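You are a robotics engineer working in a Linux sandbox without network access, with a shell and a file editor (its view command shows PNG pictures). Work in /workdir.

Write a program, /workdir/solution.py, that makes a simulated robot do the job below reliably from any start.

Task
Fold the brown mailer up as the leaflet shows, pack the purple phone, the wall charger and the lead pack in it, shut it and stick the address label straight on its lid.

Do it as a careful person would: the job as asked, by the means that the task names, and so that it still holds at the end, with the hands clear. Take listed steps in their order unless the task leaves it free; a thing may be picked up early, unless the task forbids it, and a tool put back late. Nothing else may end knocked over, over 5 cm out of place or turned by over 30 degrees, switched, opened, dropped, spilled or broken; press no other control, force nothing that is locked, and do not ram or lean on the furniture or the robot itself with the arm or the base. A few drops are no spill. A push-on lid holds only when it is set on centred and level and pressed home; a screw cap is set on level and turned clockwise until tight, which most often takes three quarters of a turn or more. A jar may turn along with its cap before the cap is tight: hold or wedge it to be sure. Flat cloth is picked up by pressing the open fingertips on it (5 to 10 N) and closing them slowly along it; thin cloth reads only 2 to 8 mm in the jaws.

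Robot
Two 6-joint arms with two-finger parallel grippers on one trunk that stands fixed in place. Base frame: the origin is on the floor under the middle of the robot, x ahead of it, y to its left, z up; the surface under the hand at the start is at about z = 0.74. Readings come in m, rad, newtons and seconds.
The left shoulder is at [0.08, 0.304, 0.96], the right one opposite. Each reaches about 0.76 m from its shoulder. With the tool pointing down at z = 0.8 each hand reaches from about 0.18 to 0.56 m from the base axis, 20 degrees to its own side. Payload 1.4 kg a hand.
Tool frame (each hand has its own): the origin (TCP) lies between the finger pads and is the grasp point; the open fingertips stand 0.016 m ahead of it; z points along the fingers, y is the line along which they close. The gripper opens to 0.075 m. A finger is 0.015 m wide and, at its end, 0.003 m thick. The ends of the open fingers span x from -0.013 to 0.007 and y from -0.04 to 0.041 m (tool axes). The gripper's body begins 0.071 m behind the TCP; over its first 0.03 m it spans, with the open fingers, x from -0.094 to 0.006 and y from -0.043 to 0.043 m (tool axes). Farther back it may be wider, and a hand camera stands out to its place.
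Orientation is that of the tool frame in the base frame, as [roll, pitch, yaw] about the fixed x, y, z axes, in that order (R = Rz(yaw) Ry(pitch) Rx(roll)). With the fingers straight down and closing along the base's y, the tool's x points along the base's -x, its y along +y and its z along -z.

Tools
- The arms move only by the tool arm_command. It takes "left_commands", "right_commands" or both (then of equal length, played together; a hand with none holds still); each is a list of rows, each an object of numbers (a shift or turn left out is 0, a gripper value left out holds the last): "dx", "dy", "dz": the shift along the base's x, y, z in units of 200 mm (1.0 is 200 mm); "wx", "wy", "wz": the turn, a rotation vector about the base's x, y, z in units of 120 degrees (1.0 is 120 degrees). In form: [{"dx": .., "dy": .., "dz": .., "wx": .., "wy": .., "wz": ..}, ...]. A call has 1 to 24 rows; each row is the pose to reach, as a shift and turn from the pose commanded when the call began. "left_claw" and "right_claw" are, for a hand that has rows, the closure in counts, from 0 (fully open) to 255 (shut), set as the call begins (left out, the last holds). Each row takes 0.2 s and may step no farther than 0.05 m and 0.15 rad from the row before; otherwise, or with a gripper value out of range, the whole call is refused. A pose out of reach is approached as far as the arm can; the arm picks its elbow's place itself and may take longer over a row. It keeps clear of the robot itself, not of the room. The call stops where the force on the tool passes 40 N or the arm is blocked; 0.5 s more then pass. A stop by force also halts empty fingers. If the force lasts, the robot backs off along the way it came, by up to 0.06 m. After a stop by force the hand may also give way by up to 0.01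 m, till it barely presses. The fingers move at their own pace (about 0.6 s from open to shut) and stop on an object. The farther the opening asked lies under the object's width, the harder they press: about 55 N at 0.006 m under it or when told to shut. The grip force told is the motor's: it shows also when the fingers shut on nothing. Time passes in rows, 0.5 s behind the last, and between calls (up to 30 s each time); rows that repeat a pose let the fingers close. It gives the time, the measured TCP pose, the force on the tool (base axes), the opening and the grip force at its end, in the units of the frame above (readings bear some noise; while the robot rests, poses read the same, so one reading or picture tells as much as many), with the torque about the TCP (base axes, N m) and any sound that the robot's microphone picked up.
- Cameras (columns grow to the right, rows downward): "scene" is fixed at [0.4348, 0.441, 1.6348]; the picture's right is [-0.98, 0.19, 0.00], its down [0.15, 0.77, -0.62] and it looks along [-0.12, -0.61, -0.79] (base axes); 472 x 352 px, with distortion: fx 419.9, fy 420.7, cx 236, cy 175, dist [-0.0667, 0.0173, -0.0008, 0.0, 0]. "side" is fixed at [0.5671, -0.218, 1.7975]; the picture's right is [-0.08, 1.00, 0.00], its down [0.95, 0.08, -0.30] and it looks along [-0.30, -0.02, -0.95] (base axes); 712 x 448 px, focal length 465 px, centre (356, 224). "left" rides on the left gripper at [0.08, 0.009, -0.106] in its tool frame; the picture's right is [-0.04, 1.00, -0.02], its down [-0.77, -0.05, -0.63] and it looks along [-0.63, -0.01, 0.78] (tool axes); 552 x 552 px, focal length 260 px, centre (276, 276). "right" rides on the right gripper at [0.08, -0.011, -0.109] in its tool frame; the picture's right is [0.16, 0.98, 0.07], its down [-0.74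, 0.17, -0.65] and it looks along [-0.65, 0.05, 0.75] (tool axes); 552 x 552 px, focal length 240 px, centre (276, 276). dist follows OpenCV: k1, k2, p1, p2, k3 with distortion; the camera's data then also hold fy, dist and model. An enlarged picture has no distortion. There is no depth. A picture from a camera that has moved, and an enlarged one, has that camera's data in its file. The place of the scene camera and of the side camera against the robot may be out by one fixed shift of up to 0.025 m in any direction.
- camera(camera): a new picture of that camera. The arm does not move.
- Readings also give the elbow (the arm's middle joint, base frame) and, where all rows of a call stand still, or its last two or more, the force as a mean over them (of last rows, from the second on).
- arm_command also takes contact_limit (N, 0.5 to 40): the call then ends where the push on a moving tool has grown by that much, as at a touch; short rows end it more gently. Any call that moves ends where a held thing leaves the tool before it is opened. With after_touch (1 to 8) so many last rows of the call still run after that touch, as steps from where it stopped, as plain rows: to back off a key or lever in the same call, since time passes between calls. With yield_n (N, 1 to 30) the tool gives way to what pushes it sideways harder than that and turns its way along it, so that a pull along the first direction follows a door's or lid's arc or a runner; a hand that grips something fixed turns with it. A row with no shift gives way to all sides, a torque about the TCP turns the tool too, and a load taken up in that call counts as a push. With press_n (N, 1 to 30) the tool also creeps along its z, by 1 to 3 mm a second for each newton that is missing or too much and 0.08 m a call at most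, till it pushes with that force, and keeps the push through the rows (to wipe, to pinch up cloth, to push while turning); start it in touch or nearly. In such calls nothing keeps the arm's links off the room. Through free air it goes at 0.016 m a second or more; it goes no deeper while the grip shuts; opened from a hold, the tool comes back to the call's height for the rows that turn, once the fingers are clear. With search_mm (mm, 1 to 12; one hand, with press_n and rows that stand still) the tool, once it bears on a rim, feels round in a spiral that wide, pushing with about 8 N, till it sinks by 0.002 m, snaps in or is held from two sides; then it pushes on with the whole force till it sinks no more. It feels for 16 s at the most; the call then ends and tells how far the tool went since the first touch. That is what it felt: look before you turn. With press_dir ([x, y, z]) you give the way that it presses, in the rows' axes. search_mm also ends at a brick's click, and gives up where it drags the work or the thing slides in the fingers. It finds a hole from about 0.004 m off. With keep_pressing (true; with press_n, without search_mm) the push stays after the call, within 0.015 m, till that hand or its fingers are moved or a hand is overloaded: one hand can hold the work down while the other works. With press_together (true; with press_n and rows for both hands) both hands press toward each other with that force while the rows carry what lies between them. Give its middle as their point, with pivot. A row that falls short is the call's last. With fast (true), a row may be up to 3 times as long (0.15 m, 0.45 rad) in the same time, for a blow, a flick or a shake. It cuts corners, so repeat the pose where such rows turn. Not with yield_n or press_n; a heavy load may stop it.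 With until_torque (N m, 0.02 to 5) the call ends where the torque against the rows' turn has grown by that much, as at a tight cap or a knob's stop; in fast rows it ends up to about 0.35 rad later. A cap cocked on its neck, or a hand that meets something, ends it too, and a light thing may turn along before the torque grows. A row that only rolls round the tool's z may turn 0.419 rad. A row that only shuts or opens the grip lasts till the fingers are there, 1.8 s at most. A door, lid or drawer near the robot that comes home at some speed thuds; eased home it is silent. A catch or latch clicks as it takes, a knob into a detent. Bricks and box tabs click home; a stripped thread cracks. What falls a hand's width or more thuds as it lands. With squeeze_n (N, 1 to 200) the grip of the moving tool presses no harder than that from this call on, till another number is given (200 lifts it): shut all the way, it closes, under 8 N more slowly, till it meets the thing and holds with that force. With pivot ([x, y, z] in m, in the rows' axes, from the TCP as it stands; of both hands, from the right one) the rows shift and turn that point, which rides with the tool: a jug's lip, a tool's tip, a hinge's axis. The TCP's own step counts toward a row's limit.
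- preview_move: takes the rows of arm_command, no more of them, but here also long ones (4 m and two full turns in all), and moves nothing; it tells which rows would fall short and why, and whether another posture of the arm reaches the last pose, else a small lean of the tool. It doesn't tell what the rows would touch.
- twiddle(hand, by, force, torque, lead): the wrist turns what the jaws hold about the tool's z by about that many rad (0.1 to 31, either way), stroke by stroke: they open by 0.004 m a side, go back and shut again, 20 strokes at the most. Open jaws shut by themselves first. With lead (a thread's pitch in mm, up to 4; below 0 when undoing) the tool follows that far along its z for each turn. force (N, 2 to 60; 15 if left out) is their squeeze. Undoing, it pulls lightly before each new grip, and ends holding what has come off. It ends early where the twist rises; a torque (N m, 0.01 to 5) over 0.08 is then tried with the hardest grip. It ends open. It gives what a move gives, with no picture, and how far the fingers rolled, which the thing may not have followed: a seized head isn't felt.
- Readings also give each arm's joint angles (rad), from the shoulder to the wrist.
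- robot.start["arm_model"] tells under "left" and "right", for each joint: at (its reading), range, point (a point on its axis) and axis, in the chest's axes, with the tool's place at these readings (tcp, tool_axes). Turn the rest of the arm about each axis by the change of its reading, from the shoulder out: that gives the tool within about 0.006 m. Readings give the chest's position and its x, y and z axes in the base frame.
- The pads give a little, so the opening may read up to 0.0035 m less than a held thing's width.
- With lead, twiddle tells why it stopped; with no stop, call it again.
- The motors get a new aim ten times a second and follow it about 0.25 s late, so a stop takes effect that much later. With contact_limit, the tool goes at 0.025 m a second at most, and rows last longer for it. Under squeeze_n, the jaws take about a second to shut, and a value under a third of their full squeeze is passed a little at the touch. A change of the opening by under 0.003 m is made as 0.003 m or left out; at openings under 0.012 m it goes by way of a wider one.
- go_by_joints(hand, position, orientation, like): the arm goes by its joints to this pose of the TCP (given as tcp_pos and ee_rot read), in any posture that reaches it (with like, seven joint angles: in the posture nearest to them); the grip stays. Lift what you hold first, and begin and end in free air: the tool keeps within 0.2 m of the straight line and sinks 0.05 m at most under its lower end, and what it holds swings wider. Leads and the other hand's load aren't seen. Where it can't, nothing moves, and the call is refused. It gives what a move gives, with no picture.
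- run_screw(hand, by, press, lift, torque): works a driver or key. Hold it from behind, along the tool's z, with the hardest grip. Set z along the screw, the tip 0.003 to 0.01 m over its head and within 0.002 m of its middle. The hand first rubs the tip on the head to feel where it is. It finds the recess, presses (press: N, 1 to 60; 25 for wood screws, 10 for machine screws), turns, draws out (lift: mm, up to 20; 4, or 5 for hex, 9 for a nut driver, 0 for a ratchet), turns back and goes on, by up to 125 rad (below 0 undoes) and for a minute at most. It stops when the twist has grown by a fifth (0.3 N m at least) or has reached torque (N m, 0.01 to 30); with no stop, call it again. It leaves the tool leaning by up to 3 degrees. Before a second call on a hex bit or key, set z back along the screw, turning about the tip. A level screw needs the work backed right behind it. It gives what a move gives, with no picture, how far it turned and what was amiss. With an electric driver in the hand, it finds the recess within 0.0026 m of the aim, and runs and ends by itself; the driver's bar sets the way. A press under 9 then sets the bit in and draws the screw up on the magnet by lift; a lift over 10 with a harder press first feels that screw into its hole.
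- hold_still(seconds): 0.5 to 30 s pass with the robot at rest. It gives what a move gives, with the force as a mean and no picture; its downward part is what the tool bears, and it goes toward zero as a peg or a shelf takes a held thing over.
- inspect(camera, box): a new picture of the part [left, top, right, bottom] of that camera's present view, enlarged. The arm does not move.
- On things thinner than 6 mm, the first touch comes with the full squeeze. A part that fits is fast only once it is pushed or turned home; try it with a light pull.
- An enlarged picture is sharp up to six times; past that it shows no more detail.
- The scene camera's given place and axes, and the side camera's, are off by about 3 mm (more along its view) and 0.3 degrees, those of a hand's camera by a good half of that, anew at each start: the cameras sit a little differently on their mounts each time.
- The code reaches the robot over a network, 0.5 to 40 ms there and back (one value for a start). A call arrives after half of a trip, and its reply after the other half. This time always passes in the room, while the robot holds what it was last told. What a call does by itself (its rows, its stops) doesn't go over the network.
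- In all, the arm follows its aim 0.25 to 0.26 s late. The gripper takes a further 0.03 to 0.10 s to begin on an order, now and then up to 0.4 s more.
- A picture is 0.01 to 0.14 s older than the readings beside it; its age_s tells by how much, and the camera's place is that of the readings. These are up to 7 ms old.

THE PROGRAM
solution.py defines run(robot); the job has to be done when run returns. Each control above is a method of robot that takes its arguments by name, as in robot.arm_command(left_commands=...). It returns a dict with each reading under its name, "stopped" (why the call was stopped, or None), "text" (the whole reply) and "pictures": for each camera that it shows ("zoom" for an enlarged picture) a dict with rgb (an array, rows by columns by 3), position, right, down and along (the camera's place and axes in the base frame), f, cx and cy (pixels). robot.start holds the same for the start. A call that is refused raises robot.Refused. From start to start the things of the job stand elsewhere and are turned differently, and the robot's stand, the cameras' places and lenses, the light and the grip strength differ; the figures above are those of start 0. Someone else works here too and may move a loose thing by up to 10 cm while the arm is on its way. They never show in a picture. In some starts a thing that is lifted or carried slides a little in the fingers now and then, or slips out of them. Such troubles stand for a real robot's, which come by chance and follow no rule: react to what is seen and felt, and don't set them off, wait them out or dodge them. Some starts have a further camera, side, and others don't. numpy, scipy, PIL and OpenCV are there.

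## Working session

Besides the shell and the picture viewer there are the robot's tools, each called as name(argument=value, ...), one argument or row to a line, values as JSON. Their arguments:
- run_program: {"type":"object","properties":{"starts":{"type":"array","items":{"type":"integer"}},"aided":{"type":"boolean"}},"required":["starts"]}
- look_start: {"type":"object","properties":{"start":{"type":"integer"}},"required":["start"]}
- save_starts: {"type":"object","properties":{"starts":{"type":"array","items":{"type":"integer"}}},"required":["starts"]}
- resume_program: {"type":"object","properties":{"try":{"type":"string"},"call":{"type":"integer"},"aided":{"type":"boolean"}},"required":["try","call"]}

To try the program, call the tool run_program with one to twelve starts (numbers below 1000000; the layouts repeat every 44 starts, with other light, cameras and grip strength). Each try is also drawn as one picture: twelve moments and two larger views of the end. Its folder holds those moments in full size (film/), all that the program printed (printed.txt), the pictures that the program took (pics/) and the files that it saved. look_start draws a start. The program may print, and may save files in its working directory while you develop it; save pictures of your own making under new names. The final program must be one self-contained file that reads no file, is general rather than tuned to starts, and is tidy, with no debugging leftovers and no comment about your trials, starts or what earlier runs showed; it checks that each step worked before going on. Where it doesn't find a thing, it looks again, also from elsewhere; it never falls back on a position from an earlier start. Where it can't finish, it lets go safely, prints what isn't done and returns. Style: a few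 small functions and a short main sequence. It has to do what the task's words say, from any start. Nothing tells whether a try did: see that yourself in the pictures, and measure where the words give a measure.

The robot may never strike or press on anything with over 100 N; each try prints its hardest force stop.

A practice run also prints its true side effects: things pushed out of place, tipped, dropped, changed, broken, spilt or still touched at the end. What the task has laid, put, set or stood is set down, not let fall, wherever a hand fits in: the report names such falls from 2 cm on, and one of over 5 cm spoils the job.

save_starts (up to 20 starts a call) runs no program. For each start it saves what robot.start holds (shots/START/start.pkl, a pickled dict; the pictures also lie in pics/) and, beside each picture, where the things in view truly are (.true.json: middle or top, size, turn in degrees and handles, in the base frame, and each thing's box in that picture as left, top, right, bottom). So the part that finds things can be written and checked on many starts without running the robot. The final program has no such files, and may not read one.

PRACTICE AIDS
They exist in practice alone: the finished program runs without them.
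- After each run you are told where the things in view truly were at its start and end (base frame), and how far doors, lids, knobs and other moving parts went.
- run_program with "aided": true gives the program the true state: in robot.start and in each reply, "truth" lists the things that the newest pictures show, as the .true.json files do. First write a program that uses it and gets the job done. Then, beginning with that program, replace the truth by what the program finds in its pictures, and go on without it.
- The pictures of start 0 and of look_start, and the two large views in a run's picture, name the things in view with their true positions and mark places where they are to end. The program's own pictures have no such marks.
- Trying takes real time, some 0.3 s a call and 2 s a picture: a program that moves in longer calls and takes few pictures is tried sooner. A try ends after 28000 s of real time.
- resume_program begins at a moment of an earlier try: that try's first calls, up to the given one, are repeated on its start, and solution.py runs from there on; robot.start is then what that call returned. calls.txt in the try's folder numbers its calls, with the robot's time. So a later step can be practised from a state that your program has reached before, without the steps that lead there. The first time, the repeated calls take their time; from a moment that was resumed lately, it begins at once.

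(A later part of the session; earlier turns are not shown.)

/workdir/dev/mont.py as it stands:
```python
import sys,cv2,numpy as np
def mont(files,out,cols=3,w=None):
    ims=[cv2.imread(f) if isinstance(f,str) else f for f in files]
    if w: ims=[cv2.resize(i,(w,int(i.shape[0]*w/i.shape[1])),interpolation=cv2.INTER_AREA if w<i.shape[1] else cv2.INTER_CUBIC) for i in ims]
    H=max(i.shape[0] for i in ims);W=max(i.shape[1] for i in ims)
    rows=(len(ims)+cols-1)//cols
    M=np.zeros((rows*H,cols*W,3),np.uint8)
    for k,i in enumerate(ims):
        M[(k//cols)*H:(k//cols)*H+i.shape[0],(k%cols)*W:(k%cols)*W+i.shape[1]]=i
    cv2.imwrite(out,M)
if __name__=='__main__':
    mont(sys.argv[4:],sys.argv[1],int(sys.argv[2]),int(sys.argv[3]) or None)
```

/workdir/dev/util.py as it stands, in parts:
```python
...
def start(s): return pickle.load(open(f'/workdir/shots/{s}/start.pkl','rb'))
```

View /tmp/m.png

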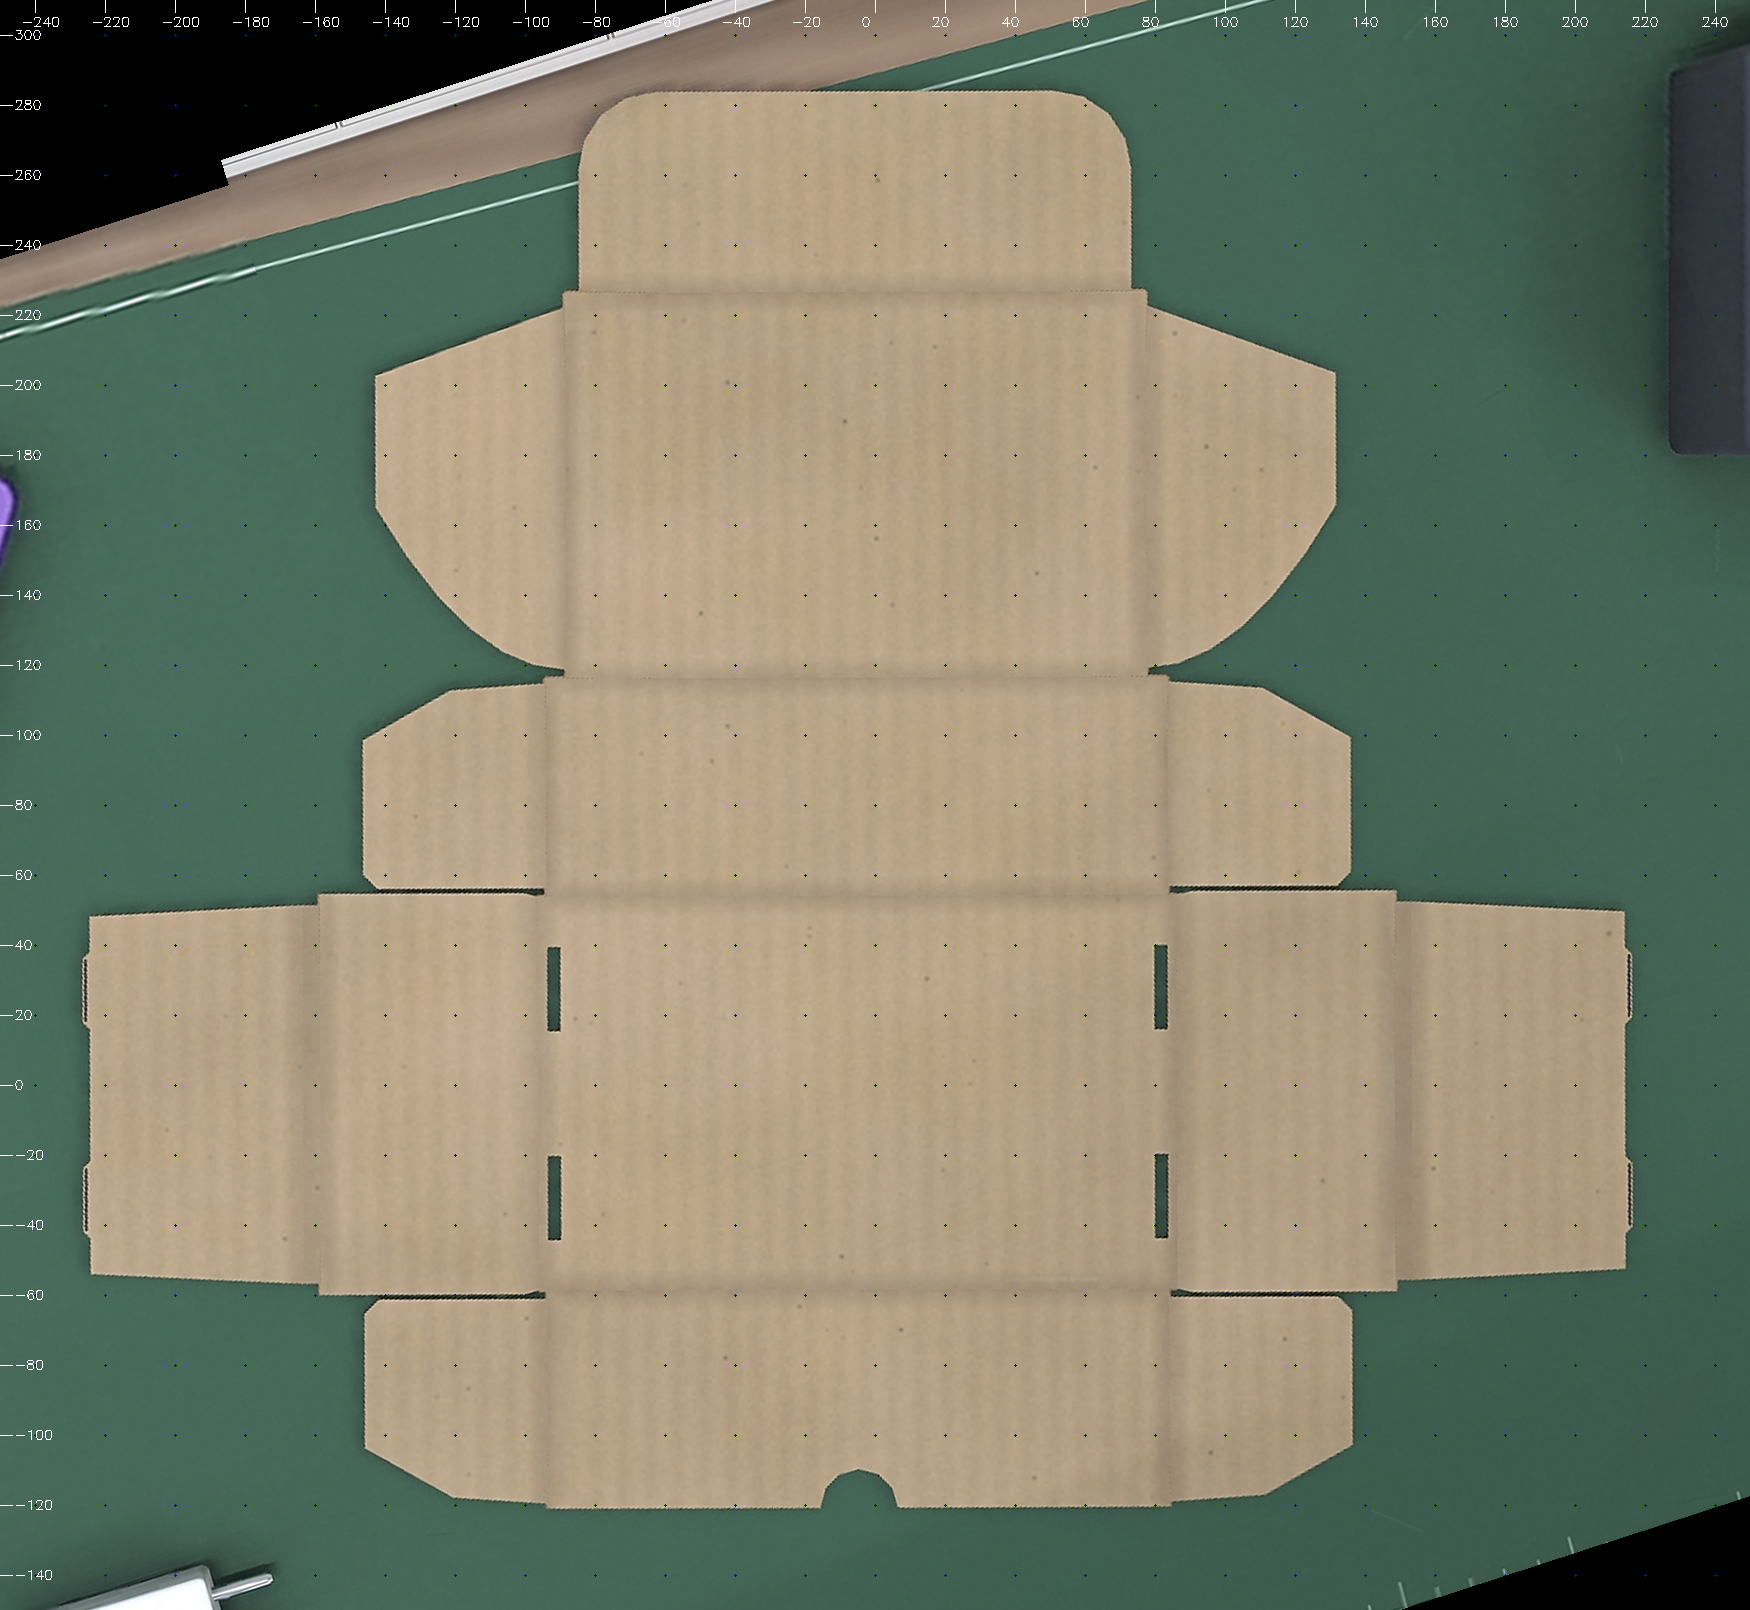

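```bash
cd /workdir && grep -n "dict_keys" runs/005_start4/printed.txt | cut -c1-700 | tail -2
cat > dev/kin.py <<'E'
import numpy as np
from scipy.spatial.transform import Rotation as Ro
def rot(v): return Ro.from_rotvec(v).as_matrix()
def rvec(R): return Ro.from_matrix(R).as_rotvec()
def T(R=None,p=(0,0,0)):
    M=np.eye(4);M[:3,3]=p
    if R is not None:M[:3,:3]=R
    return M
J6=[0,1,3,4,5,6]
class Kin:
    def __init__(s,start,side):
        m=start['arm_model'][side];c=np.array(start['chest position'])
        s.at=np.array(m['at'])[J6];s.range=np.array(m['range'])[J6];s.pt=np.array(m['point'])[J6]+c
        s.ax=np.array(m['axis'])[J6];s.ax/=np.linalg.norm(s.ax,axis=1)[:,None]
        s.T0=T(Ro.from_matrix(np.array(m['tool_axes']).T).as_matrix(),np.array(m['tcp'])+c)
        s.K=[np.cross(np.eye(3),a) for a in s.ax]
    def fk(s,q,jac=False):
        M=np.eye(4);A=[];P=[]
        for i in range(6):
            A.append(M[:3,:3]@s.ax[i]);P.append(M[:3,:3]@s.pt[i]+M[:3,3])
            a=q[i]-s.at[i];R=np.eye(3)+np.sin(a)*s.K[i]+(1-np.cos(a))*s.K[i]@s.K[i]
            M=M@T(R,s.pt[i]-R@s.pt[i])
        M=M@s.T0
        if not jac:return M
        A=np.array(A);return M,np.vstack([np.cross(A,M[:3,3]-np.array(P)).T,A.T])
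    def ik(s,G,q,lim=True):
        q=np.array(q,float)
        for _ in range(40):
            M,J=s.fk(q,True);e=np.r_[G[:3,3]-M[:3,3],rvec(G[:3,:3]@M[:3,:3].T)]
            if np.abs(e).max()<1e-5:break
            d=np.linalg.solve(J.T@J+1e-5*np.eye(6),J.T@e);q+=d*min(1,.4/np.abs(d).max())
            if lim:q=np.clip(q,s.range[:,0],s.range[:,1])
        return q,np.abs(e).max()
def pose(r,side): return T(Ro.from_euler('xyz',r[side+'_ee_rot']).as_matrix(),r[side+'_tcp_pos'])
def joints(r,side): return np.array(r[side+'_joint angles'])[J6]
def row(C,G):
    d=(G[:3,3]-C[:3,3])/.2;w=rvec(G[:3,:3]@C[:3,:3].T)/np.radians(120)
    return dict(zip(('dx','dy','dz','wx','wy','wz'),map(float,np.r_[d,w])))
E
cat > solution.py <<'E'
import sys;sys.path.insert(0,'/workdir/dev')
from kin import *
import time,pickle
np.set_printoptions(precision=1,suppress=True,linewidth=200)
def run(robot):
    r=robot.start;k=Kin(r,'right');C=pose(r,'right');log=[]
    def go(d,w=(0,0,0),n=None,hold=0,tag=''):
        nonlocal C
        d=np.array(d,float);w=np.array(w,float)
        n=n or max(1,int(np.ceil(max(np.linalg.norm(d)/.03,np.linalg.norm(w)/.1))))
        Gs=[T(rot(w*i/n)@C[:3,:3],C[:3,3]+d*i/n) for i in range(1,n+1)]
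        Gs+=[Gs[-1]]*hold
        t=time.time();r=robot.arm_command(right_commands=[row(C,G) for G in Gs]);t=time.time()-t
        C=Gs[-1];rep(r,tag+' %.2f'%t+str(list(r['pictures'])))
    def rep(r,tag):
        M=pose(r,'right');q=joints(r,'right');qc,_=k.ik(C,q);qm,_=k.ik(M,q)
        print(r['t'],'err',(M[:3,3]-C[:3,3])*1e3,'dq',(q-qc)*1e3,'fk',(k.fk(q)[:3,3]-M[:3,3])*1e3,'F',r['right_contact_force'],r['stopped'] or '',tag)
    go([0,0,0]);go([0,0,0],hold=4)
    go([0,.35,-.05],tag='big')
    for i in range(4): go([0,0,0])
    rep(robot.hold_still(seconds=3),'hold')
    go([0,0,-.1],tag='down')
    for i in range(3): go([0,0,0])
    for ax in range(3):
        for sg in (1,-1):
            for i in range(4): go(np.eye(3)[ax]*.003*sg,tag=f'ax{ax} {sg}')
    go([0,.05,0],n=10,tag='slow');go([0,-.05,0],n=10,tag='slow');go([0,.05,0],n=20,tag='slow');go([0,0,0],hold=8)
    go([0,0,0],[0,0,.5],tag='roll');go([0,0,0]);go([0,0,0],hold=8)
E
```

```text
72:chest axes: [[1.0, 0.0, 0.0], [0.0, 1.0, 0.0], [0.0, 0.0, 1.0]] dict_keys(['stopped', 'text', 't', 'left_tcp_pos', 'left_ee_rot', 'left_contact_force', 'left_mean force', 'left_moment', 'left_finger_gap', 'left_grasp_force', 'left_joint angles', 'left_elbow', 'right_tcp_pos', 'right_ee_rot', 'right_contact_force', 'right_mean force', 'right_moment', 'right_finger_gap', 'right_grasp_force', 'right_joint angles', 'right_elbow', "right joints allow a turn about the tool's z of", 'chest position', 'chest axes', 'truth', 'pictures']) [] 1.0232691764831543
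91:chest axes: [[1.0, 0.0, 0.0], [0.0, 1.0, 0.0], [0.0, 0.0, 1.0]] dict_keys(['stopped', 'text', 't', 'left_tcp_pos', 'left_ee_rot', 'left_contact_force', 'left_moment', 'left_finger_gap', 'left_grasp_force', 'left_joint angles', 'left_elbow', 'right_tcp_pos', 'right_ee_rot', 'right_contact_force', 'right_moment', 'right_finger_gap', 'right_grasp_force', 'right_joint angles', 'right_elbow', 'chest position', 'chest axes', 'truth', 'pictures'])
```

run_program(
  starts=[4],
)

```text
start 4: the program ran to its end; ended at 49 s after 43 calls; force stops 0; side effects: none; picture: runs/006_start4/film.png
truly, at the start (base frame, m): brown mailer middle [0.408, -0.012, 0.743], turned -110.0 degrees; purple phone middle [0.622, 0.203, 0.75], turned -127.0 degrees; brown mailer inside top [0.412, -0.013, 0.744], turned -110.0 degrees; wall charger middle [0.33, 0.228, 0.75], turned -94.0 degrees; lead pack middle [0.555, 0.292, 0.75], turned -172.0 degrees; address label middle [0.488, -0.35, 0.817], turned -110.0 degrees; blue phone plug middle [0.396, -0.473, 0.746], turned -95.0 degrees; blue usb plug middle [0.391, -0.528, 0.747], turned -95.0 degrees; blue lead middle [0.286, -0.491, 0.744]; black banana plug middle [0.388, -0.586, 0.748], turned -95.0 degrees; black lead middle [0.275, -0.604, 0.744]; black banana plug middle [0.383, -0.642, 0.748], turned -95.0 degrees; label feeder middle [0.526, -0.364, 0.78], turned -110.0 degrees; red banana plug middle [0.378, -0.701, 0.748], turned -95.0 degrees; brown mailer right inner wall middle [0.344, -0.189, 0.743], turned to 0.0 degrees (shut 90.0, open 0.0); brown mailer right wall top middle [0.355, -0.158, 0.743], turned to 0.0 degrees (shut 90.0, open 0.0)
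truly, at the end (base frame, m): brown mailer middle [0.408, -0.012, 0.743], turned -110.0 degrees; purple phone middle [0.622, 0.203, 0.75], turned -127.0 degrees; brown mailer inside top [0.412, -0.013, 0.744], turned -110.0 degrees; wall charger middle [0.33, 0.228, 0.75], turned -94.0 degrees; lead pack middle [0.555, 0.292, 0.75], turned -172.0 degrees; address label middle [0.488, -0.35, 0.817], turned -110.0 degrees; brown mailer right outer wall middle [0.366, -0.127, 0.743], turned to -0.0 degrees (shut 90.0, open 0.0); brown mailer right front ear middle [0.289, -0.089, 0.743], turned to -0.0 degrees (shut 90.0, open 0.0); brown mailer right wall top middle [0.355, -0.158, 0.743], turned to 0.0 degrees (shut 90.0, open 0.0); brown mailer right inner wall middle [0.344, -0.189, 0.743], turned to 0.0 degrees (shut 90.0, open 0.0); brown mailer front wall middle [0.327, 0.017, 0.743], turned to 0.0 degrees (shut 90.0, open 0.0); brown mailer right back ear middle [0.45, -0.148, 0.743], turned to 0.0 degrees (shut 90.0, open 0.0); brown mailer back wall middle [0.49, -0.042, 0.743], turned to -0.0 degrees (shut 90.0, open 0.0); brown mailer right lid wing middle [0.536, -0.171, 0.743], turned to 0.0 degrees (shut 90.0, open 0.0); brown mailer left front ear middle [0.366, 0.123, 0.743], turned to -0.0 degrees (shut 90.0, open 0.0); brown mailer left outer wall middle [0.45, 0.103, 0.743], turned to -0.0 degrees (shut 90.0, open 0.0)
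truly, parts that move: brown mailer right inner wall turns from 90 (shut) to 0 (open) degrees: 0 at the start, 0 to 0 on the way, 0 at the end; brown mailer right wall top turns from 90 (shut) to 0 (open) degrees: 0 at the start, 0 to 0 on the way, 0 at the end; brown mailer right outer wall turns from 90 (shut) to 0 (open) degrees: -0 at the start, -0 to -0 on the way, -0 at the end; brown mailer right front ear turns from 90 (shut) to 0 (open) degrees: -0 at the start, -0 to -0 on the way, -0 at the end; brown mailer right back ear turns from 90 (shut) to 0 (open) degrees: 0 at the start, 0 to 0 on the way, 0 at the end; brown mailer front wall turns from 90 (shut) to 0 (open) degrees: 0 at the start, 0 to 0 on the way, 0 at the end; brown mailer back wall turns from 90 (shut) to 0 (open) degrees: -0 at the start, -0 to -0 on the way, -0 at the end; brown mailer right lid wing turns from 90 (shut) to 0 (open) degrees: 0 at the start, 0 to 0 on the way, 0 at the end
8 -2.3 -1. ] dq [ -8.   -2.2   9.6   1.1 -12.5  -9.6] fk [ 0.  -0.2  0.3] F [0.9, -0.5, -0.7]  ax1 1 0.57[]
23.8 err [-4.3 -2.6 -0.9] dq [ -6.2  -4.7  17.   -1.9 -12.5  -9.7] fk [-0.3 -0.2 -0.4] F [-0.5, -0.3, -0.4]  ax1 1 0.37[]
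24.6 err [-4.2  0.2 -0.9] dq [  1.   -0.2   9.6   1.1 -12.5  -0.6] fk [-0.4  0.1 -0.4] F [-1.2, 0.2, 0.2]  ax1 -1 0.40[]
25.3 err [-3.4  2.4 -1. ] dq [  5.2   2.1   2.4   4.  -12.5   4.7] fk [-0.4  0.1  0.3] F [-0.6, 0.6, 0.0]  ax1 -1 0.41[]
26.0 err [-2.9  4.5 -1. ] dq [  8.5   6.4  -4.7   6.9 -12.5  11. ] fk [-0.2 -0.1  0.3] F [0.3, 1.0, -0.1]  ax1 -1 0.40[]
26.7 err [-1.7  4.9 -0.9] dq [  8.8  10.7 -11.6   9.7 -12.5  11.3] fk [-0.3  0.2  0.2] F [1.2, 0.4, -0.4]  ax1 -1 0.38[]
27.5 err [-1.5  4.  -3.8] dq [  7.8  16.9  -7.6  -0.5 -12.5   7.3] fk [-0.3  0.6  0.1] F [1.0, 0.2, -0.7]  ax2 1 0.41[]
28.2 err [-1.7  3.4 -6.8] dq [  5.8  23.   -3.4  -8.8 -12.5   5.3] fk [-0.2  0.3  0.2] F [0.8, 0.7, -0.4]  ax2 1 0.59[]
28.9 err [-2.6  3.1 -8.1] dq [  5.8  26.    0.9 -12.1 -12.5   5.3] fk [-0.4  0.1 -0.3] F [1.2, 0.6, -1.0]  ax2 1 0.38[]
29.6 err [-4.3  2.3 -8.6] dq [  5.8  25.    5.3 -10.5 -12.5   5.3] fk [-0.3  0.1 -0.1] F [0.0, -0.9, -1.4]  ax2 1 0.40[]
30.4 err [-4.5  2.2 -5.5] dq [  5.8  19.    0.9   1.9 -12.5   5.3] fk [-0.5 -0.  -0.1] F [0.8, 0.6, -1.6]  ax2 -1 0.38[]
31.1 err [-4.3  2.3 -2.7] dq [  5.8  13.   -3.4  10.2 -12.5   5.3] fk [-0.3  0.1 -0. ] F [0.9, 0.1, -0.9]  ax2 -1 0.42[]
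31.8 err [-3.2  2.8 -0.1] dq [  5.8   6.9  -7.6  15.5 -12.5   5.3] fk [-0.3  0.1  0.2] F [1.6, 0.8, -0.4]  ax2 -1 0.41[]
32.5 err [-0.9  4.   2.3] dq [  5.8   0.7 -11.6  12.7 -12.5   5.3] fk [0.2 0.3 0.2] F [0.0, 0.4, -0.7]  ax2 -1 0.39[]
35.1 err [ 0.3 -0.7  2.4] dq [ -6.5 -14.7  12.1 -10.2 -12.6 -12.1] fk [0.1 0.2 0.2] F [-1.7, -1.8, 0.4]  slow 1.56[]
37.6 err [-3.7  3.  -5.7] dq [  7.8  27.7 -11.6  11.7 -12.5   9.3] fk [-0.9  0.3 -0.1] F [1.4, 1.4, -0.7]  slow 1.38[]
42.1 err [ 0.  -1.5  3.3] dq [ -8.5 -19.7  16.1  -8.2 -12.6 -10.1] fk [-0.2 -0.2  0.3] F [-1.7, -1.3, 0.5]  slow 2.46[]
44.4 err [-0.2 -1.4  3.2] dq [ -8.5 -17.7  16.1  -8.2 -12.6 -10.1] fk [-0.2 -0.4 -0.3] F [-1.9, -2.8, 0.6]   1.13[]
46.0 err [-1.2  0.1  2.5] dq [ -7.8 -19.   17.8 -10.  -11.3  35.7] fk [ 0.1 -0.1  0.3] F [-1.2, -2.6, 0.6]  roll 0.97[]
46.7 err [-0.8 -0.8  2.6] dq [ -7.8 -17.   17.8 -10.  -11.3  10.7] fk [-0.1 -0.4 -0.5] F [-3.4, -1.9, 0.8]   0.40[]
49.0 err [-0.5 -0.5  2.9] dq [ -7.8 -17.   15.8  -9.  -11.3  10.7] fk [-0.  -0.4 -0.4] F [-2.1, -1.2, 0.1]   1.08[]
```

```bash
cd /workdir && head -24 $(ls -d runs/* | tail -1)/printed.txt
```

```text
0.8 err [0. 0. 0.] dq [-1.1  0.8 -0.7  1.5  1.3 -0.5] fk [-0.5 -0.4 -0. ] F [-0.1, 0.1, 0.0]   0.43[]
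2.3 err [0. 0. 0.] dq [-1.1  0.8 -0.7  1.5  1.3 -0.5] fk [-0.5 -0.4 -0. ] F [0.4, 0.0, 0.3]   0.75[]
5.2 err [-5.2 -3.5  3.6] dq [ -5.2 -20.3  15.7  10.4 -12.5 -28.7] fk [-0.4 -0.  -0. ] F [-2.0, -0.5, -0.1]  big 1.53[]
5.9 err [-5.  -1.3  3.8] dq [ -1.2 -19.3  11.7  10.4 -12.5  -7.7] fk [-0.2  0.3  0.3] F [-2.6, -1.3, -0.3]   0.55[]
6.7 err [-5.  -1.3  3.8] dq [ -1.2 -19.3  11.7  10.4 -12.5  -6.7] fk [-0.2  0.4  0.3] F [-2.3, -1.5, -1.3]   0.39[]
7.4 err [-5.  -1.3  3.8] dq [ -1.2 -19.3  11.7  10.4 -12.5  -6.7] fk [-0.2  0.4  0.3] F [-2.2, -1.8, -0.1]   0.39[]
8.1 err [-5.  -1.3  3.8] dq [ -1.2 -19.3  11.7  10.4 -12.5  -6.7] fk [-0.2  0.4  0.3] F [-2.5, -1.2, -0.8]   0.36[]
11.6 err [-5.  -1.3  3.8] dq [ -1.2 -19.3  11.7  10.4 -12.5  -6.7] fk [-0.2  0.4  0.3] F [-2.0, -1.9, -0.6]  hold
12.9 err [-4.9 -1.7  6.4] dq [ -3.2 -17.3   2.4  28.7 -12.5  -4.7] fk [-0.2  0.2 -0.1] F [-0.5, 0.8, 0.1]  down 0.85[]
13.7 err [0.9 1.4 4.9] dq [ -3.2 -17.3   3.4  -0.3 -12.5  -4.7] fk [-0.1 -0.   0.1] F [0.7, 0.5, 0.7]   0.40[]
14.4 err [1.  1.4 4.9] dq [ -3.2 -17.3   3.4  -0.3 -12.5  -4.7] fk [-0.2 -0.   0.1] F [-0.1, -0.2, 1.3]   0.40[]
15.2 err [1.  1.4 4.9] dq [ -3.2 -17.3   3.4  -0.3 -12.5  -4.7] fk [-0.2 -0.   0.1] F [0.7, 0.1, 1.1]   0.36[]
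15.9 err [-2.5  0.2  3.1] dq [ -1.6 -18.9  16.4  -5.8 -12.5  -1.1] fk [ 0.1  0.3 -0.1] F [-1.2, -0.3, 0.8]  ax0 1 0.40[]
16.6 err [-4.5  0.5  1.9] dq [  0.9 -18.5  23.6 -10.3 -12.5   2.4] fk [ 0.2  0.2 -0.4] F [-2.1, -1.2, 0.8]  ax0 1 0.39[]
17.3 err [-3.6  2.3  2.4] dq [  4.4 -24.1  24.9 -14.  -12.5   5.9] fk [-0.1  0.1  0.5] F [-1.7, -1.4, 0.8]  ax0 1 0.39[]
18.0 err [-4.2  2.9  2.4] dq [  5.8 -21.7  24.3 -12.7 -12.5   7.3] fk [-0.1 -0.2 -0.1] F [-2.7, -0.4, -0.4]  ax0 1 0.55[]
18.8 err [-1.1  3.   2.5] dq [  4.4 -13.1   9.9  -7.  -12.5   3.9] fk [-0.6  0.3 -0.2] F [-0.5, -0.3, 0.2]  ax0 -1 0.43[]
19.5 err [1.8 3.3 2.6] dq [  0.9  -4.5  -4.4  -1.3 -12.5   0.4] fk [-0.5  0.  -0.3] F [-0.2, 0.2, 0.3]  ax0 -1 0.43[]
20.2 err [2.3 2.7 1.7] dq [ -1.6   2.1 -11.6   4.2 -12.5  -3.1] fk [-0.2 -0.1  0. ] F [0.8, 0.6, 0.0]  ax0 -1 0.38[]
20.9 err [ 0.3  0.8 -0.8] dq [ -3.2  10.7 -11.6   9.7 -12.5  -4.7] fk [-0.3  0.1  0.1] F [1.0, 0.1, 0.1]  ax0 -1 0.40[]
21.7 err [-0.1 -1.6 -1. ] dq [ -8.5   6.4  -4.7   6.9 -12.5 -10. ] fk [-0.2  0.2  0.3] F [0.7, 1.1, -0.5]  ax1 1 0.42[]
22.4 err [-1.9 -0.6 -0.9] dq [ -3.8   2.1   2.4   4.  -12.5  -7.3] fk [-0.4  0.1  0.2] F [-0.3, 0.0, -0.5]  ax1 1 0.43[]
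23.1 err [-2.8 -2.3 -1. ] dq [ -8.   -2.2   9.6   1.1 -12.5  -9.6] fk [ 0.  -0.2  0.3] F [0.9, -0.5, -0.7]  ax1 1 0.57[]
23.8 err [-4.3 -2.6 -0.9] dq [ -6.2  -4.7  17.   -1.9 -12.5  -9.7] fk [-0.3 -0.2 -0.4] F [-0.5, -0.3, -0.4]  ax1 1 0.37[]
```

```bash
cd /workdir
cat > solution.py <<'E'
import sys;sys.path.insert(0,'/workdir/dev')
from kin import *
import time,pickle
np.set_printoptions(precision=1,suppress=True,linewidth=200)
DOWN=np.diag([-1.,1,-1])
def run(robot):
    r=robot.start;log=[];rng=np.random.default_rng(0)
    m=[t for t in r['truth'] if t['name']=='brown mailer'][0];c=np.array(m['centre'])
    K={s:Kin(r,s) for s in('left','right')};C={s:pose(r,s) for s in K};Q={s:joints(r,s) for s in K}
    def goq(s,q):
        k=K[s];n=int(np.ceil(np.abs(q-Q[s]).sum()/.12))+1
        Gs=[k.fk(Q[s]+(q-Q[s])*i/n) for i in range(1,n+1)];Gs+=[Gs[-1]]*4
        while Gs:
            r=robot.arm_command(fast=True,**{s+'_commands':[row(C[s],G) for G in Gs[:24]]});C[s]=Gs[:24][-1];Gs=Gs[24:]
            if r['stopped']:print(r['stopped'])
        Q[s]=q;return r
    def park(s):
        sg=1 if s=='left' else -1
        goq(s,K[s].ik(T(DOWN,[.3,sg*.42,1.02]),Q[s])[0])
    park('left');park('right')
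    for s in K:
        sg=1 if s=='left' else -1;k=K[s];n=0
        while n<22:
            look=c+np.r_[rng.uniform(-.03,.1),rng.uniform(-.08,.08),0]
            az=np.arctan2(look[1]-sg*.3,look[0]-.06)+rng.uniform(-1.7,1.7)
            R=rot(np.r_[rng.uniform(-.5,.5,2),0])@rot([0,0,az])@DOWN
            d=R@np.array([-.3,0,.95]);d/=np.linalg.norm(d)
            p=look-d*rng.uniform(.25,.38)-R@np.array([.08,0,-.107])
            if p[2]<c[2]+.11 or p[0]<.26 or p[0]>.5 or -sg*p[1]>.12: continue
            q,e=k.ik(T(R,p),k.at)
            if e>1e-4 or (q<k.range[:,0]+.08).any() or (q>k.range[:,1]-.08).any() or q[2]<.5: continue
            r=goq(s,q);t=time.time();pic=robot.camera(camera=s)['pictures'][s];t=time.time()-t
            log.append((s,{a:b for a,b in r.items() if a!='truth'},pic,q));n+=1
        park(s)
    print(t)
    pickle.dump((robot.start,log),open('log.pkl','wb'))
E
```

```text
(no output)
```

run_program(
  starts=[4,8,11],
  aided=true,
)

```text
start 4: the program ran to its end; ended at 305 s after 120 calls; force stops 0; side effects: none; picture: runs/007_start4/film.png
truly, at the start (base frame, m): brown mailer middle [0.408, -0.012, 0.743], turned -110.0 degrees; purple phone middle [0.622, 0.203, 0.75], turned -127.0 degrees; brown mailer inside top [0.412, -0.013, 0.744], turned -110.0 degrees; wall charger middle [0.33, 0.228, 0.75], turned -94.0 degrees; lead pack middle [0.555, 0.292, 0.75], turned -172.0 degrees; address label middle [0.488, -0.35, 0.817], turned -110.0 degrees; blue phone plug middle [0.396, -0.473, 0.746], turned -95.0 degrees; blue usb plug middle [0.391, -0.528, 0.747], turned -95.0 degrees; blue lead middle [0.286, -0.491, 0.744]; black banana plug middle [0.388, -0.586, 0.748], turned -95.0 degrees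; black lead middle [0.275, -0.604, 0.744]; black banana plug middle [0.383, -0.642, 0.748], turned -95.0 degrees; label feeder middle [0.526, -0.364, 0.78], turned -110.0 degrees; red banana plug middle [0.378, -0.701, 0.748], turned -95.0 degrees; brown mailer right inner wall middle [0.344, -0.189, 0.743], turned to 0.0 degrees (shut 90.0, open 0.0); brown mailer right wall top middle [0.355, -0.158, 0.743], turned to 0.0 degrees (shut 90.0, open 0.0)
truly, at the end (base frame, m): brown mailer middle [0.408, -0.012, 0.743], turned -110.0 degrees; purple phone middle [0.622, 0.203, 0.75], turned -127.0 degrees; brown mailer inside top [0.412, -0.013, 0.744], turned -110.0 degrees; wall charger middle [0.33, 0.228, 0.75], turned -94.0 degrees; lead pack middle [0.555, 0.292, 0.75], turned -172.0 degrees; address label middle [0.488, -0.35, 0.817], turned -110.0 degrees; blue lead middle [0.286, -0.491, 0.744]; blue phone plug middle [0.396, -0.473, 0.746], turned -95.0 degrees; blue usb plug middle [0.391, -0.528, 0.747], turned -95.0 degrees; black banana plug middle [0.388, -0.586, 0.748], turned -95.0 degrees; label feeder middle [0.526, -0.364, 0.78], turned -110.0 degrees; black lead middle [0.275, -0.604, 0.744]; black banana plug middle [0.383, -0.642, 0.748], turned -95.0 degrees; brown mailer right inner wall middle [0.344, -0.189, 0.743], turned to 0.0 degrees (shut 90.0, open 0.0); brown mailer right wall top middle [0.355, -0.158, 0.743], turned to 0.0 degrees (shut 90.0, open 0.0); red banana plug middle [0.378, -0.701, 0.748], turned -95.0 degrees
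truly, parts that move: brown mailer right inner wall turns from 90 (shut) to 0 (open) degrees: 0 at the start, 0 to 0 on the way, 0 at the end; brown mailer right wall top turns from 90 (shut) to 0 (open) degrees: 0 at the start, 0 to 0 on the way, 0 at the end; brown mailer left inner wall turns from 90 (shut) to 0 (open) degrees: 0 at the start, 0 to 0 on the way, 0 at the end; brown mailer left wall top turns from 90 (shut) to 0 (open) degrees: 0 at the start, 0 to 0 on the way, 0 at the end; brown mailer left outer wall turns from 90 (shut) to 0 (open) degrees: -0 at the start, -0 to -0 on the way, -0 at the end; brown mailer left front ear turns from 90 (shut) to 0 (open) degrees: -0 at the start, -0 to -0 on the way, -0 at the end; brown mailer left back ear turns from 90 (shut) to 0 (open) degrees: 0 at the start, 0 to 0 on the way, 0 at the end; brown mailer front wall turns from 90 (shut) to 0 (open) degrees: 0 at the start, 0 to 0 on the way, 0 at the end
0.40674304962158203

start 8: the program ran to its end; ended at 330 s after 126 calls; force stops 0; side effects: none; picture: runs/007_start8/film.png
truly, at the start (base frame, m): brown mailer middle [0.348, 0.012, 0.742], turned -94.0 degrees; purple phone middle [0.371, 0.291, 0.748], turned -109.0 degrees; brown mailer inside top [0.352, 0.012, 0.743], turned -94.0 degrees; wall charger middle [0.516, 0.341, 0.749], turned 119.0 degrees; lead pack middle [0.557, 0.213, 0.749], turned -151.0 degrees; address label middle [0.443, -0.209, 0.816], turned -110.0 degrees; brown mailer right outer wall middle [0.34, -0.11, 0.742], turned to -0.0 degrees (shut 90.0, open 0.0); brown mailer right wall top middle [0.338, -0.143, 0.742], turned to 0.0 degrees (shut 90.0, open 0.0); brown mailer right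 front ear middle [0.255, -0.095, 0.742], turned to -0.0 degrees (shut 90.0, open 0.0); brown mailer right inner wall middle [0.335, -0.176, 0.742], turned to 0.0 degrees (shut 90.0, open 0.0); brown mailer left inner wall middle [0.361, 0.199, 0.742], turned to 0.0 degrees (shut 90.0, open 0.0); brown mailer right back ear middle [0.426, -0.107, 0.742], turned to 0.0 degrees (shut 90.0, open 0.0); brown mailer left wall top middle [0.359, 0.167, 0.742], turned to 0.0 degrees (shut 90.0, open 0.0); brown mailer front wall middle [0.262, 0.018, 0.742], turned to 0.0 degrees (shut 90.0, open 0.0); brown mailer back wall middle [0.435, 0.006, 0.742], turned to -0.0 degrees (shut 90.0, open 0.0); brown mailer left outer wall middle [0.357, 0.134, 0.742], turned to -0.0 degrees (shut 90.0, open 0.0)
truly, at the end (base frame, m): brown mailer middle [0.348, 0.012, 0.742], turned -94.0 degrees; purple phone middle [0.371, 0.291, 0.748], turned -109.0 degrees; brown mailer inside top [0.352, 0.012, 0.743], turned -94.0 degrees; wall charger middle [0.516, 0.341, 0.749], turned 119.0 degrees; lead pack middle [0.557, 0.213, 0.749], turned -151.0 degrees; address label middle [0.443, -0.209, 0.816], turned -110.0 degrees; blue lead middle [0.32, -0.464, 0.743]; blue phone plug middle [0.43, -0.442, 0.745], turned -93.0 degrees; blue usb plug middle [0.427, -0.498, 0.745], turned -93.0 degrees; black lead middle [0.313, -0.578, 0.743]; black banana plug middle [0.426, -0.556, 0.746], turned -93.0 degrees; black banana plug middle [0.423, -0.612, 0.746], turned -93.0 degrees; label feeder middle [0.481, -0.223, 0.778], turned -110.0 degrees; brown mailer left inner wall middle [0.361, 0.199, 0.742], turned to 0.0 degrees (shut 90.0, open 0.0); brown mailer right inner wall middle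 [0.335, -0.176, 0.742], turned to 0.0 degrees (shut 90.0, open 0.0); brown mailer left wall top middle [0.359, 0.167, 0.742], turned to 0.0 degrees (shut 90.0, open 0.0)
truly, parts that move: brown mailer right outer wall turns from 90 (shut) to 0 (open) degrees: -0 at the start, -0 to -0 on the way, -0 at the end; brown mailer right wall top turns from 90 (shut) to 0 (open) degrees: 0 at the start, 0 to 0 on the way, 0 at the end; brown mailer right front ear turns from 90 (shut) to 0 (open) degrees: -0 at the start, -0 to -0 on the way, -0 at the end; brown mailer right inner wall turns from 90 (shut) to 0 (open) degrees: 0 at the start, 0 to 0 on the way, 0 at the end; brown mailer left inner wall turns from 90 (shut) to 0 (open) degrees: 0 at the start, 0 to 0 on the way, 0 at the end; brown mailer right back ear turns from 90 (shut) to 0 (open) degrees: 0 at the start, 0 to 0 on the way, 0 at the end; brown mailer left wall top turns from 90 (shut) to 0 (open) degrees: 0 at the start, 0 to 0 on the way, 0 at the end; brown mailer front wall turns from 90 (shut) to 0 (open) degrees: 0 at the start, 0 to 0 on the way, 0 at the end
0.41966867446899414

start 11: the program ran to its end; ended at 331 s after 127 calls; force stops 0; side effects: none; picture: runs/007_start11/film.png
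truly, at the start (base frame, m): brown mailer middle [0.359, 0.011, 0.74], turned -104.0 degrees; purple phone middle [0.565, 0.162, 0.746], turned -110.0 degrees; brown mailer inside top [0.363, 0.01, 0.741], turned -104.0 degrees; wall charger middle [0.393, 0.3, 0.747], turned -59.0 degrees; lead pack middle [0.562, 0.265, 0.747], turned -141.0 degrees; address label middle [0.444, -0.294, 0.814], turned -117.0 degrees; brown mailer right outer wall middle [0.329, -0.107, 0.74], turned to -0.0 degrees (shut 90.0, open 0.0); brown mailer right wall top middle [0.321, -0.14, 0.74], turned to 0.0 degrees (shut 90.0, open 0.0); brown mailer right front ear middle [0.248, -0.078, 0.74], turned to -0.0 degrees (shut 90.0, open 0.0); brown mailer right inner wall middle [0.313, -0.171, 0.74], turned to 0.0 degrees (shut 90.0, open 0.0); brown mailer right back ear middle [0.414, -0.12, 0.74], turned to 0.0 degrees (shut 90.0, open 0.0); brown mailer front wall middle [0.275, 0.032, 0.74], turned to 0.0 degrees (shut 90.0, open 0.0); brown mailer back wall middle [0.444, -0.011, 0.74], turned to -0.0 degrees (shut 90.0, open 0.0); brown mailer left front ear middle [0.304, 0.142, 0.74], turned to -0.0 degrees (shut 90.0, open 0.0); brown mailer left inner wall middle [0.406, 0.193, 0.74], turned to 0.0 degrees (shut 90.0, open 0.0); brown mailer left wall top middle [0.397, 0.161, 0.74], turned to 0.0 degrees (shut 90.0, open 0.0)
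truly, at the end (base frame, m): brown mailer middle [0.359, 0.011, 0.74], turned -104.0 degrees; purple phone middle [0.565, 0.162, 0.746], turned -110.0 degrees; brown mailer inside top [0.363, 0.01, 0.741], turned -104.0 degrees; wall charger middle [0.393, 0.3, 0.747], turned -59.0 degrees; lead pack middle [0.562, 0.265, 0.747], turned -141.0 degrees; address label middle [0.444, -0.294, 0.814], turned -117.0 degrees; blue lead middle [0.32, -0.521, 0.741]; blue phone plug middle [0.43, -0.508, 0.743], turned -97.0 degrees; label feeder middle [0.48, -0.312, 0.776], turned -117.0 degrees; blue usb plug middle [0.423, -0.563, 0.743], turned -97.0 degrees; black lead middle [0.303, -0.634, 0.741]; black banana plug middle [0.417, -0.621, 0.744], turned -97.0 degrees; brown mailer left inner wall middle [0.406, 0.193, 0.74], turned to 0.0 degrees (shut 90.0, open 0.0); brown mailer right inner wall middle [0.313, -0.171, 0.74], turned to 0.0 degrees (shut 90.0, open 0.0); brown mailer left wall top middle [0.397, 0.161, 0.74], turned to 0.0 degrees (shut 90.0, open 0.0); black banana plug middle [0.41, -0.676, 0.744], turned -97.0 degrees
truly, parts that move: brown mailer right outer wall turns from 90 (shut) to 0 (open) degrees: -0 at the start, -0 to -0 on the way, -0 at the end; brown mailer right wall top turns from 90 (shut) to 0 (open) degrees: 0 at the start, 0 to 0 on the way, 0 at the end; brown mailer right front ear turns from 90 (shut) to 0 (open) degrees: -0 at the start, -0 to -0 on the way, -0 at the end; brown mailer right inner wall turns from 90 (shut) to 0 (open) degrees: 0 at the start, 0 to 0 on the way, 0 at the end; brown mailer right back ear turns from 90 (shut) to 0 (open) degrees: 0 at the start, 0 to 0 on the way, 0 at the end; brown mailer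 front wall turns from 90 (shut) to 0 (open) degrees: 0 at the start, 0 to 0 on the way, 0 at the end; brown mailer back wall turns from 90 (shut) to 0 (open) degrees: -0 at the start, -0 to -0 on the way, -0 at the end; brown mailer left front ear turns from 90 (shut) to 0 (open) degrees: -0 at the start, -0 to -0 on the way, -0 at the end
0.6029601097106934
```

```bash
cd /workdir; ls -la --time-style=full-iso runs/*/log.pkl runs/*/solution.py; python3 dev/mont.py /tmp/m.png 5 368 $(ls runs/007*/pics/*t.png | awk 'NR%3==0')
```

```text
-rw-r--r-- 1 agent agent      538 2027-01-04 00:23:49.372266431 +0000 runs/004_start1/solution.py
-rw-r--r-- 1 agent agent     2108 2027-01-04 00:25:51.634974660 +0000 runs/005_start4/solution.py
-rw-r--r-- 1 agent agent     1437 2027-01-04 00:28:18.186995232 +0000 runs/006_start4/solution.py
-rw-r--r-- 1 agent agent 43619439 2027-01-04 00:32:50.608299292 +0000 runs/007_start11/log.pkl
-rw-r--r-- 1 agent agent     1821 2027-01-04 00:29:25.238295871 +0000 runs/007_start11/solution.py
-rw-r--r-- 1 agent agent 43618956 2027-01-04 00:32:32.480298527 +0000 runs/007_start4/log.pkl
-rw-r--r-- 1 agent agent     1821 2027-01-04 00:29:24.462337886 +0000 runs/007_start4/solution.py
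-rw-r--r-- 1 agent agent 43619319 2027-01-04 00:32:52.836299386 +0000 runs/007_start8/log.pkl
-rw-r--r-- 1 agent agent     1821 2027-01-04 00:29:25.074918274 +0000 runs/007_start8/solution.py
```

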